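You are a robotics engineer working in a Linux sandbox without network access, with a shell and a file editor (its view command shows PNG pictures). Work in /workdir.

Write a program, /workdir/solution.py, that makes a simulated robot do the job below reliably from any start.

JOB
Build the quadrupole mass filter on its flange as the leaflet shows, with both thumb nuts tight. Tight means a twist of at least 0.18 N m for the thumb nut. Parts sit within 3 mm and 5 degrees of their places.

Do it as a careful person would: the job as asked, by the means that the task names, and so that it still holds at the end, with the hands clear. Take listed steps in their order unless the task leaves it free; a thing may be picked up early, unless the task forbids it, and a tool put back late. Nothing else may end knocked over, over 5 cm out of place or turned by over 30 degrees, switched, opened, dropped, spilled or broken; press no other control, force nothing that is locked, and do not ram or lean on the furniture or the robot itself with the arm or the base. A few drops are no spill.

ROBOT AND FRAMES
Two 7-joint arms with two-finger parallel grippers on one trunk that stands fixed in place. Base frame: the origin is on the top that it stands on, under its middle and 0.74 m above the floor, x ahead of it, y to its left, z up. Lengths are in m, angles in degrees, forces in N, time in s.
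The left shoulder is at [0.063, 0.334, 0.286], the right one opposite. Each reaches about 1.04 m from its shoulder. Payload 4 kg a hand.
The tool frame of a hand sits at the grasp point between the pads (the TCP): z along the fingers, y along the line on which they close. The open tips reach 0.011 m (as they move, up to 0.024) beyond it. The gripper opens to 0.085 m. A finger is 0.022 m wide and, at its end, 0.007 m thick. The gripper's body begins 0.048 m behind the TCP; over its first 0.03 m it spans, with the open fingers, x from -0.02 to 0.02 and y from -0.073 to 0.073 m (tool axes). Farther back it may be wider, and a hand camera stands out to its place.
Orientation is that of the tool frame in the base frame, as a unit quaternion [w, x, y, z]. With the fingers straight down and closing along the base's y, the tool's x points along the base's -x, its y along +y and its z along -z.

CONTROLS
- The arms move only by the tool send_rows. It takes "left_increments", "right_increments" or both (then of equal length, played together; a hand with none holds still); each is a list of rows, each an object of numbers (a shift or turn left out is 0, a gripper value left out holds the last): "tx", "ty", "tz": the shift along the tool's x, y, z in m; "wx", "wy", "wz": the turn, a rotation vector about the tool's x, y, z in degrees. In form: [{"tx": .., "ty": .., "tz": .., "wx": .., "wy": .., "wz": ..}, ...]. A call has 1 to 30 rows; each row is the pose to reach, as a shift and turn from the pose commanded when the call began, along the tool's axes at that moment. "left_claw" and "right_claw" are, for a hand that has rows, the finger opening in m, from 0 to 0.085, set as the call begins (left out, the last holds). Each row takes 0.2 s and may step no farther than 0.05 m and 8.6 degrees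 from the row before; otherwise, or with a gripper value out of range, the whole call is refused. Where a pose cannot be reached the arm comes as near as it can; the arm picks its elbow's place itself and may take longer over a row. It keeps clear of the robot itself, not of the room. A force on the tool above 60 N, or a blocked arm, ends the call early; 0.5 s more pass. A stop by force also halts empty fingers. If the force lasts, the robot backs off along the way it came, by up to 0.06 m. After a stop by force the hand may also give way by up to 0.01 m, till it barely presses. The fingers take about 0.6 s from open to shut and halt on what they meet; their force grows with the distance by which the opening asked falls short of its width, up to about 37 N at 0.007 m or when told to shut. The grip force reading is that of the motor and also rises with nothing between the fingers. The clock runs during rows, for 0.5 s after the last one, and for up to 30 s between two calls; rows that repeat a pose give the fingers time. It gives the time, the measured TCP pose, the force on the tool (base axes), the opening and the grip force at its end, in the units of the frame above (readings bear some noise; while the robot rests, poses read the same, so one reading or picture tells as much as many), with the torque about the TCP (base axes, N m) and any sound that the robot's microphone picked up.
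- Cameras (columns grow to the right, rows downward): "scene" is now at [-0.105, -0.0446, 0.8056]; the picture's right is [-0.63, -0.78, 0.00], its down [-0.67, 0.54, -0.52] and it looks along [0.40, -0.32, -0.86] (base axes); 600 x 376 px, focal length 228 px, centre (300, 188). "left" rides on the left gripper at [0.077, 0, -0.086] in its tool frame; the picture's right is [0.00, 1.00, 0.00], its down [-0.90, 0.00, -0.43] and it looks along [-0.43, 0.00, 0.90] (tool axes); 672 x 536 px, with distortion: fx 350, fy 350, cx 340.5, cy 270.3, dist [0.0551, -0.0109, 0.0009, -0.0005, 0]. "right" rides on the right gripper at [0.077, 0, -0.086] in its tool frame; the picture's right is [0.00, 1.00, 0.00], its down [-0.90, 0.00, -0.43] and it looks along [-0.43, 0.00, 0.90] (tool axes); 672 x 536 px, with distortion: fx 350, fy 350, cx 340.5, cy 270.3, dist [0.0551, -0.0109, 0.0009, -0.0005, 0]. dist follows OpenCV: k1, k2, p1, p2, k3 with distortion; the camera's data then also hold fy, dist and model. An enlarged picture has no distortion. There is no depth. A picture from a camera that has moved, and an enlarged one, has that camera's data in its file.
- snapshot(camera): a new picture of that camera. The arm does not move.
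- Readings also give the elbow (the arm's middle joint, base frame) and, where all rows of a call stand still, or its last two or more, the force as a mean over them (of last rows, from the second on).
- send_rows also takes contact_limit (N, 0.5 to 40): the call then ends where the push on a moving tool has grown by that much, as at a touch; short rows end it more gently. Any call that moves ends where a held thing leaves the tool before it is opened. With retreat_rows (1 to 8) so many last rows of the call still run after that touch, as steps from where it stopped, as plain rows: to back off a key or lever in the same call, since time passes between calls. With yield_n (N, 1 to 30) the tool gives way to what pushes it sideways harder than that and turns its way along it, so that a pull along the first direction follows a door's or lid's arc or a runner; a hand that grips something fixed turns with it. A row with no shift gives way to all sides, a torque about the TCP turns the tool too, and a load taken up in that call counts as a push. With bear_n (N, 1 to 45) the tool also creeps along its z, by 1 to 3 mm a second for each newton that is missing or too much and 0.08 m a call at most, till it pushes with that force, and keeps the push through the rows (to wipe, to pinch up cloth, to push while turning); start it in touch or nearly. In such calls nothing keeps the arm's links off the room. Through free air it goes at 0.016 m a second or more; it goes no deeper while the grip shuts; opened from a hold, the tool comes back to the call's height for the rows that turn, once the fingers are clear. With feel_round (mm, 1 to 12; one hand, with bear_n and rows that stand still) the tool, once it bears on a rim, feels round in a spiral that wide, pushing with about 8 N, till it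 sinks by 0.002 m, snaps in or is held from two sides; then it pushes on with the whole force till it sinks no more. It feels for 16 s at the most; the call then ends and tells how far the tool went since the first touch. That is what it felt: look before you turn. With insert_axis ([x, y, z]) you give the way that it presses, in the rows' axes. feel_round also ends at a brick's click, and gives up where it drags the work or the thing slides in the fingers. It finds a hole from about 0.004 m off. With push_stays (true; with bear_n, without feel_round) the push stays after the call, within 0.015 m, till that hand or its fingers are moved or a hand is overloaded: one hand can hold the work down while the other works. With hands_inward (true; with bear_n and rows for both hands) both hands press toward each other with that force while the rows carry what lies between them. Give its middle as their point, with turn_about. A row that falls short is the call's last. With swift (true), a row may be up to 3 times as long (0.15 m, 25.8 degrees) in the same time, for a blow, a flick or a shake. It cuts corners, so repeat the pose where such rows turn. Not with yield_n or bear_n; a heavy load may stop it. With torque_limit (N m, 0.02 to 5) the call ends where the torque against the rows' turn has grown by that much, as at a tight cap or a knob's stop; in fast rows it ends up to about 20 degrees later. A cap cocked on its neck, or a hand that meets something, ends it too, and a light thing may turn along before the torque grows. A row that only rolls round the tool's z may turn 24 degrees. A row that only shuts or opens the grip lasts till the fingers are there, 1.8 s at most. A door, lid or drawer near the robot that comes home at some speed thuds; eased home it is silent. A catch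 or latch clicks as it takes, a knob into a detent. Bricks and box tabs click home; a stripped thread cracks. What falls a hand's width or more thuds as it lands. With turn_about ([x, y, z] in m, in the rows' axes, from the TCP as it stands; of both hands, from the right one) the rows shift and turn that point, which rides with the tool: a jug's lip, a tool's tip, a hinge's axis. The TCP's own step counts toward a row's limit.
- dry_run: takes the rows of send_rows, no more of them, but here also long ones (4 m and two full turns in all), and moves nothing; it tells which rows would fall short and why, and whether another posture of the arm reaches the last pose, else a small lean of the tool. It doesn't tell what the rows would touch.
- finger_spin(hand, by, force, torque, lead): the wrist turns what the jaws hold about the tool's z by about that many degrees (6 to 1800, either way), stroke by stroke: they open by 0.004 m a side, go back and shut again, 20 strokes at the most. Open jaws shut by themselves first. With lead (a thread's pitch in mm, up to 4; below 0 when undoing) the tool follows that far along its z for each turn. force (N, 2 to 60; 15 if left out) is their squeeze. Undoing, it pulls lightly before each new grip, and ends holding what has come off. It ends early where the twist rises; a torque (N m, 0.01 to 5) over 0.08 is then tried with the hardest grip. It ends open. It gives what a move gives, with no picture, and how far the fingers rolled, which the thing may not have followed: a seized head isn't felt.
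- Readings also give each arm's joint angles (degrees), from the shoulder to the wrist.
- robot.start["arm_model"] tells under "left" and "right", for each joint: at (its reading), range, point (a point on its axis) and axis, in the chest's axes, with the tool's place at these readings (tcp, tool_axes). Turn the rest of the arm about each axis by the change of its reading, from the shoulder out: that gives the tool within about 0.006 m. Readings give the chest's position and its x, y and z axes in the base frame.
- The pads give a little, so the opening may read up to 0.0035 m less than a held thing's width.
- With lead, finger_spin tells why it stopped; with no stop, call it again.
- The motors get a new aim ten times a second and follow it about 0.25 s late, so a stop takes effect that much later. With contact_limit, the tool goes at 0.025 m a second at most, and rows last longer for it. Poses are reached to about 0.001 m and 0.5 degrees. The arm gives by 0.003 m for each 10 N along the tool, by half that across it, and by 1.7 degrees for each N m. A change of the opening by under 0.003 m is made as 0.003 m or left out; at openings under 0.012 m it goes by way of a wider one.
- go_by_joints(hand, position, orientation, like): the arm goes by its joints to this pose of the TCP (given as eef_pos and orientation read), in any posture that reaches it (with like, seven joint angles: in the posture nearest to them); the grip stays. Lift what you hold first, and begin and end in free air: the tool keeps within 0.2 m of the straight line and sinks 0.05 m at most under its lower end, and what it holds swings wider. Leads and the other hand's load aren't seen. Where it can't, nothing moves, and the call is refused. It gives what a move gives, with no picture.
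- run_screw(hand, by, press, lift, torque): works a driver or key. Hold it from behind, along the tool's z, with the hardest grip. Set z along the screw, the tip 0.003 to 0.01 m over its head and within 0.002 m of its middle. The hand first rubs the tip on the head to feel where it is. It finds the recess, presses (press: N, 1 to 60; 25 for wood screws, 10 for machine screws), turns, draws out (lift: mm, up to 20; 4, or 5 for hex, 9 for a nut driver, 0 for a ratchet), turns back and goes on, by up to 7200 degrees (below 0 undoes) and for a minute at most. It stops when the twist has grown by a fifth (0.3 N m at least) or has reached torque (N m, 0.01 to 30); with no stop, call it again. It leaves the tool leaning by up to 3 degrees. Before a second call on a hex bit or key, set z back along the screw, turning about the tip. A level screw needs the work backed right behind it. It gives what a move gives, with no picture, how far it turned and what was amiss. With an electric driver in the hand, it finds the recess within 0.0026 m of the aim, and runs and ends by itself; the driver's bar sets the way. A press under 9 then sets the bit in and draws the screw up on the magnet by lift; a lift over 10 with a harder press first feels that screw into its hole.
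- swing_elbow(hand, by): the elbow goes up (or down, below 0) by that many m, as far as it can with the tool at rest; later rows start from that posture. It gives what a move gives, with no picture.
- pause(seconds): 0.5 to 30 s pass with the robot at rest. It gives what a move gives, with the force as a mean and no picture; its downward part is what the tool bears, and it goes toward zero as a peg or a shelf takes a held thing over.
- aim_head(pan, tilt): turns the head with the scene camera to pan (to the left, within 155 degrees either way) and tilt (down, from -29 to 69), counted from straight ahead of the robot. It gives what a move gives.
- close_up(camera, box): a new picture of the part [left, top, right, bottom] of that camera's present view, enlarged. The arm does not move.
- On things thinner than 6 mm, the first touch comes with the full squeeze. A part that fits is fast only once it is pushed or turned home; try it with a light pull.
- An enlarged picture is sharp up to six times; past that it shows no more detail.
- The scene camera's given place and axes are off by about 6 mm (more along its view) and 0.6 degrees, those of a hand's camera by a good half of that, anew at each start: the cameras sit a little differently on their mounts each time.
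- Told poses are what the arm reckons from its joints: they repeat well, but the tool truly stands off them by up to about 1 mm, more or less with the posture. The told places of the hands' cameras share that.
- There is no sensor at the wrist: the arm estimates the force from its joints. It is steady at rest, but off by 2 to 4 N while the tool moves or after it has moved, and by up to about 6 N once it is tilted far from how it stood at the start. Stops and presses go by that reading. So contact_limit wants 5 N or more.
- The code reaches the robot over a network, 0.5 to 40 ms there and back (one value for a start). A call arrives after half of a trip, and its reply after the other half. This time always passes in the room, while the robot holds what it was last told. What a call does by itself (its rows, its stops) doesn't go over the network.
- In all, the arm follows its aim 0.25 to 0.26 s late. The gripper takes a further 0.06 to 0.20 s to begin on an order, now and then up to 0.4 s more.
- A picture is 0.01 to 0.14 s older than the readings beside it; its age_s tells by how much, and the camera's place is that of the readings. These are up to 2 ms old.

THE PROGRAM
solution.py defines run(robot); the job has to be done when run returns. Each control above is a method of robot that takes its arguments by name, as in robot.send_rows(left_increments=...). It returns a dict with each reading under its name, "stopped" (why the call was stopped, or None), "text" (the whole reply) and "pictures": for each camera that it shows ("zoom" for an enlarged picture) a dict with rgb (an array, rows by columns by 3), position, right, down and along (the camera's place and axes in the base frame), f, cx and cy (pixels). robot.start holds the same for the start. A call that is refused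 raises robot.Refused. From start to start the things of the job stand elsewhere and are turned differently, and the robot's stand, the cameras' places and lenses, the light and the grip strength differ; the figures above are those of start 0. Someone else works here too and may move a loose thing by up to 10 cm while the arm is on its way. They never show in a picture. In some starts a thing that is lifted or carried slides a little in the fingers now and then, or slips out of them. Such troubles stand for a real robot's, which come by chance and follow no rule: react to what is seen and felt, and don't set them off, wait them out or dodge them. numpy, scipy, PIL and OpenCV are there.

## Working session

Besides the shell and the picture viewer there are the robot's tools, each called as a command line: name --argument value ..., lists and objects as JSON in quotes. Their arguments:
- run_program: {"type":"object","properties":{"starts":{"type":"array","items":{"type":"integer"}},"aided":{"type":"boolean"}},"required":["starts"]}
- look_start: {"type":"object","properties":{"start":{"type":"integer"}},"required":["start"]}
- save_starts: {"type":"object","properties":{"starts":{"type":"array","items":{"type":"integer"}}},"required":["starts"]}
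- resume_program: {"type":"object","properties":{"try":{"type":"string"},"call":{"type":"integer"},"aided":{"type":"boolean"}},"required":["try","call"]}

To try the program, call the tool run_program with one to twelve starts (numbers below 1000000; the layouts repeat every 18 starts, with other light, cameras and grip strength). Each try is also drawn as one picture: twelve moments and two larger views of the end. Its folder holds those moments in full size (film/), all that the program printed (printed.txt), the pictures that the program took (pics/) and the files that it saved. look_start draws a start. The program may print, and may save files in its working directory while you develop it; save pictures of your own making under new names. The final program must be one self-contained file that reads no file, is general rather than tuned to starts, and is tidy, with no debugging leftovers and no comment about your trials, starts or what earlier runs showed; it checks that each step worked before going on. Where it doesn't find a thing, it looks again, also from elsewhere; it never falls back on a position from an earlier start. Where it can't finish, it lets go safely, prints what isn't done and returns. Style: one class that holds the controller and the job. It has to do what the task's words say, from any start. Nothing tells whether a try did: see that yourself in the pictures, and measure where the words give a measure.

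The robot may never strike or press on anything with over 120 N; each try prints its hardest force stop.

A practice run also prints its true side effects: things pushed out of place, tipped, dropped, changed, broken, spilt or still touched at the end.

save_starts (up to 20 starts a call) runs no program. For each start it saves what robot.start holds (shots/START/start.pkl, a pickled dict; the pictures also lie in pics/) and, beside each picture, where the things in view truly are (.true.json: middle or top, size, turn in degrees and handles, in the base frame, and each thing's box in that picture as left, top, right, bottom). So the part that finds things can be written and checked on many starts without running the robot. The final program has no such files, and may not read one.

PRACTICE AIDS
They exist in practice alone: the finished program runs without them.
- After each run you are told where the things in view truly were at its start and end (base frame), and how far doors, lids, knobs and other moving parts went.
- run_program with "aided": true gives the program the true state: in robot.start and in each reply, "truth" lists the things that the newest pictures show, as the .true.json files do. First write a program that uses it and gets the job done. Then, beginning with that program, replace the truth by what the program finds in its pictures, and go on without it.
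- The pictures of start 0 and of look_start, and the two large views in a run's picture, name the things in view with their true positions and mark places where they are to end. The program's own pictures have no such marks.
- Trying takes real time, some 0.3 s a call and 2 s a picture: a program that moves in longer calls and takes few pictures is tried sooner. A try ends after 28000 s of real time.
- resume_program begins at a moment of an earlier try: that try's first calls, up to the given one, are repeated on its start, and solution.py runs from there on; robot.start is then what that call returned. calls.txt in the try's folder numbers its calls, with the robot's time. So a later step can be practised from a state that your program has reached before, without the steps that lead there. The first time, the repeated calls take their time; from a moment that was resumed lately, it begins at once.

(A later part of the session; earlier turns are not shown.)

View /tmp/last402.png

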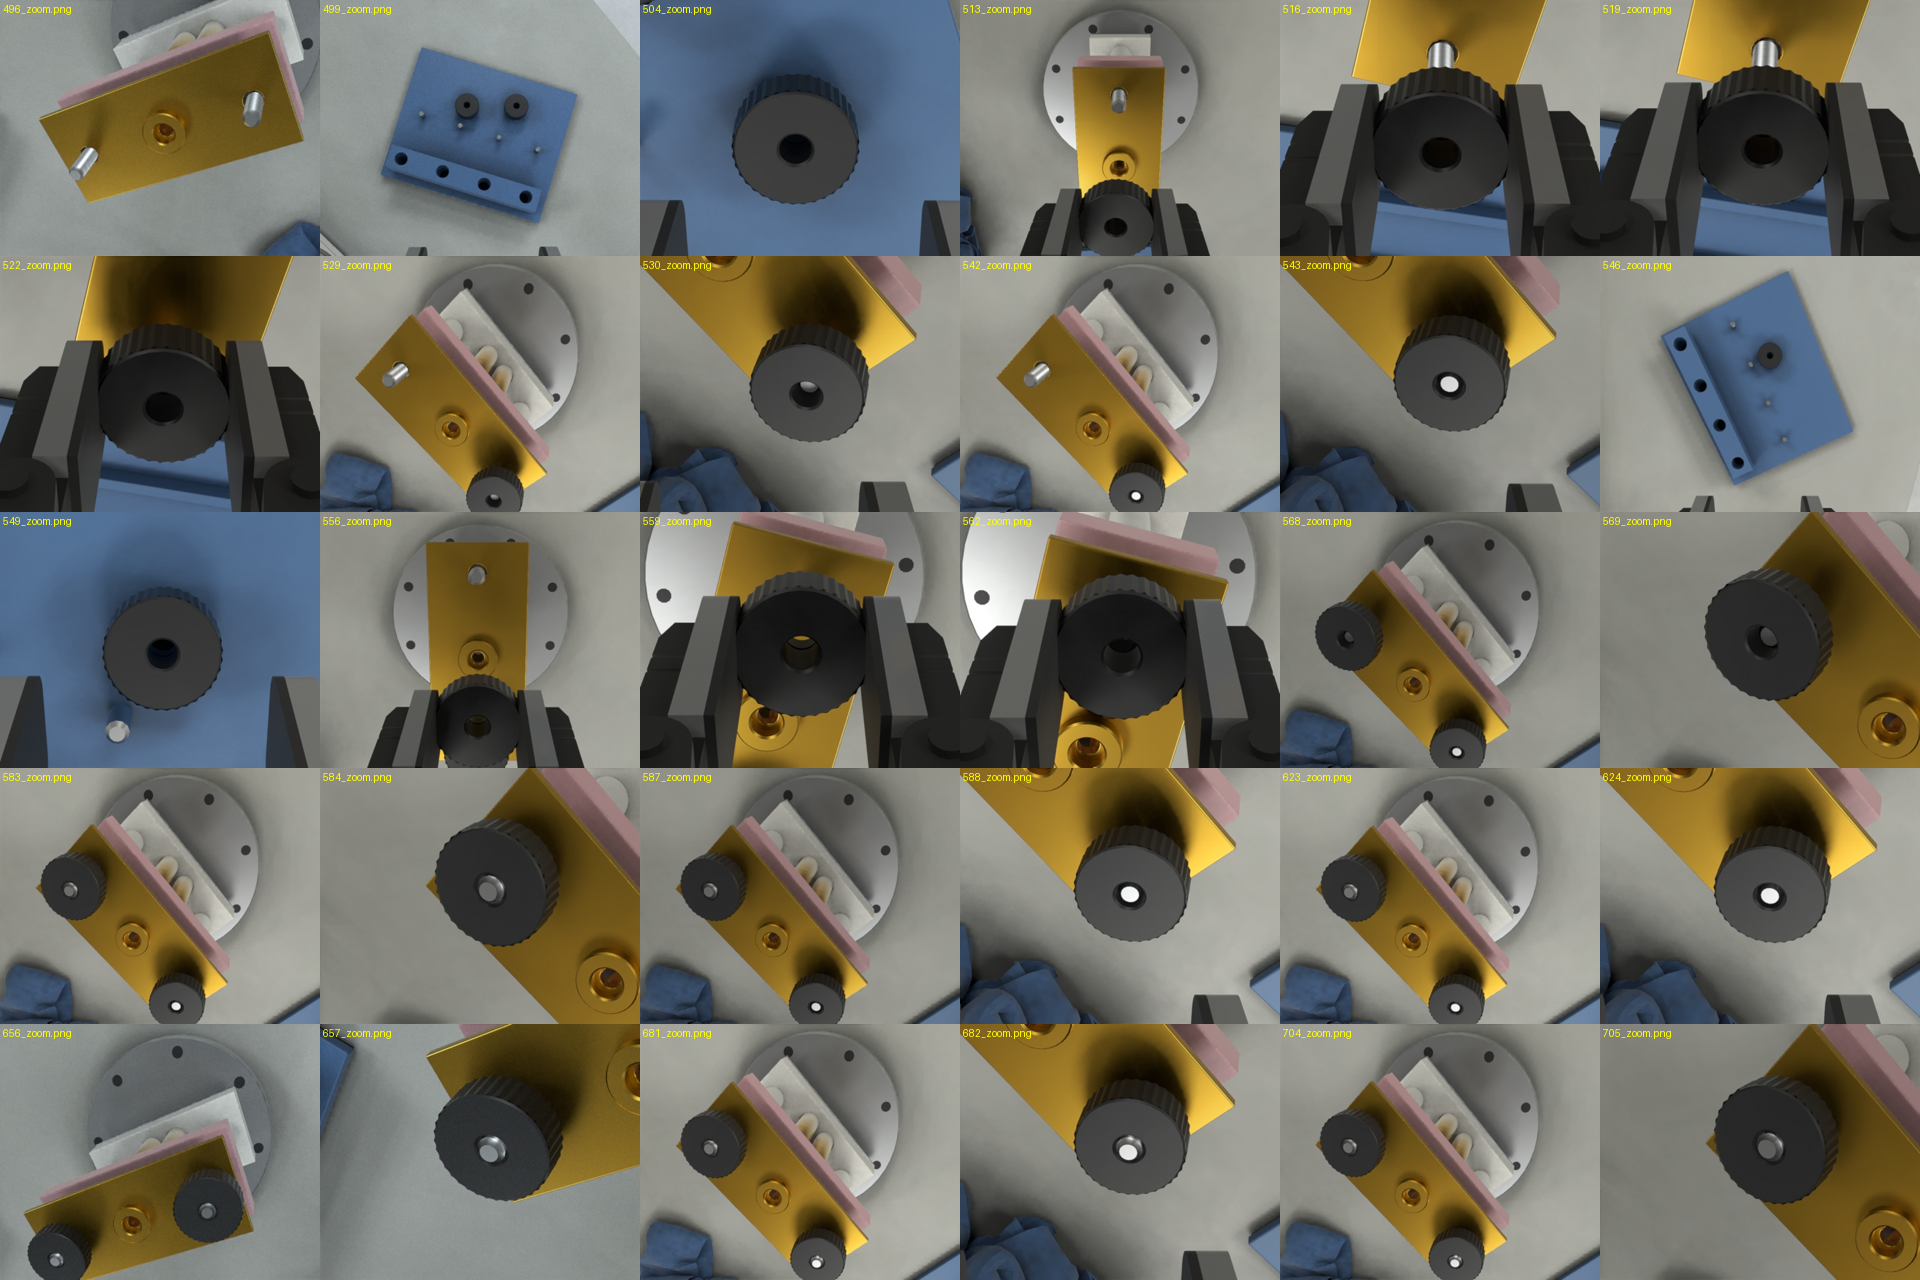

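```bash
cd /workdir; python3 - <<'E'
from PIL import Image, ImageDraw
import glob
fs=sorted(glob.glob('runs/067_start402/pics/*.png'))
fs=fs[-60:-30]
W,H=320,256
im=Image.new('RGB',(W*6,H*5))
for i,f in enumerate(fs):
    a=Image.open(f).convert('RGB'); a.thumbnail((W,H))
    d=ImageDraw.Draw(a); d.text((3,3),f.split('/')[-1],fill=(255,255,0))
    im.paste(a,((i%6)*W,(i//6)*H))
im.save('/tmp/prev402.png')
E
```

```text
(no output)
```

View /tmp/prev402.png

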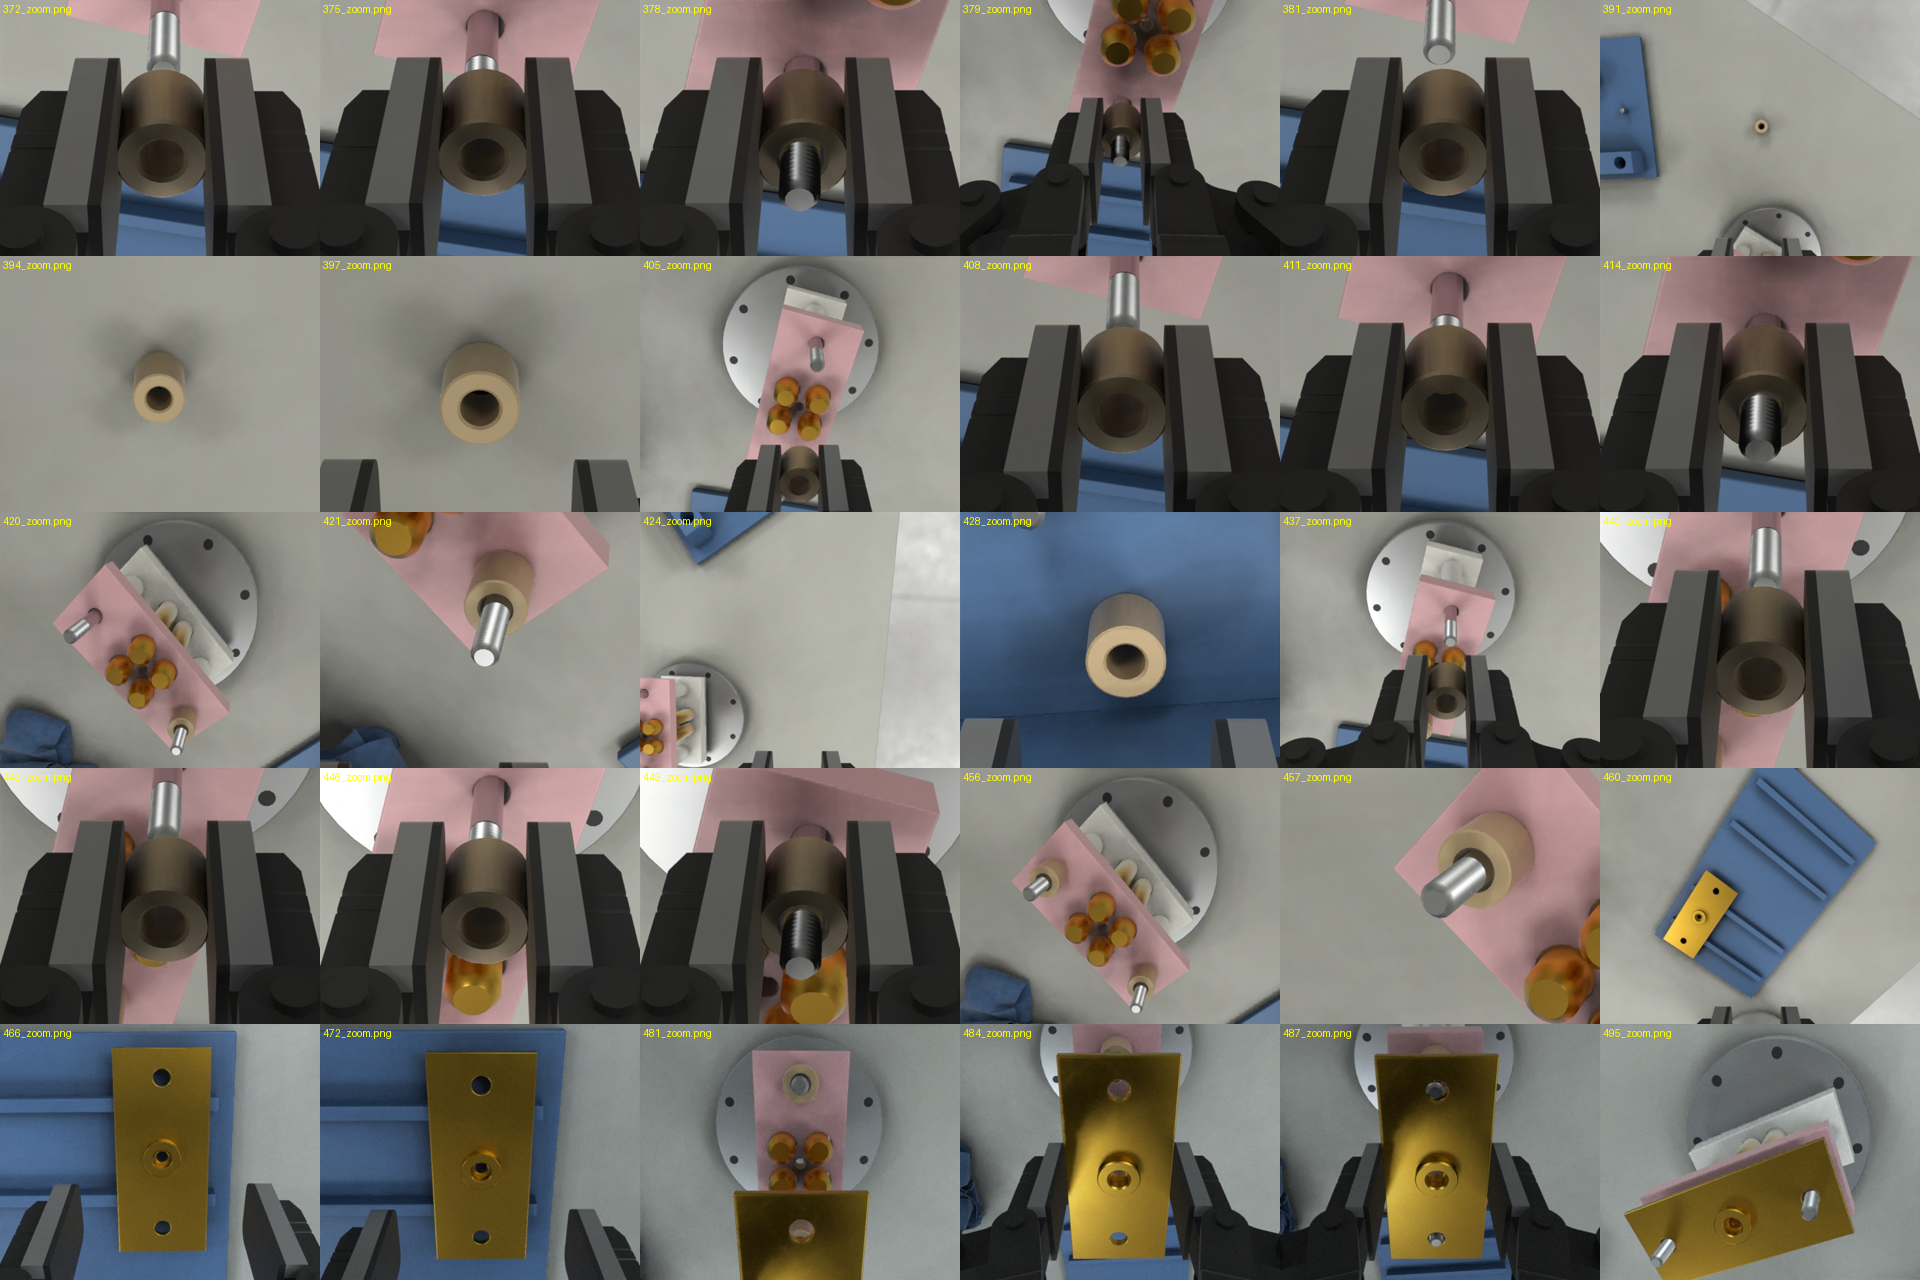

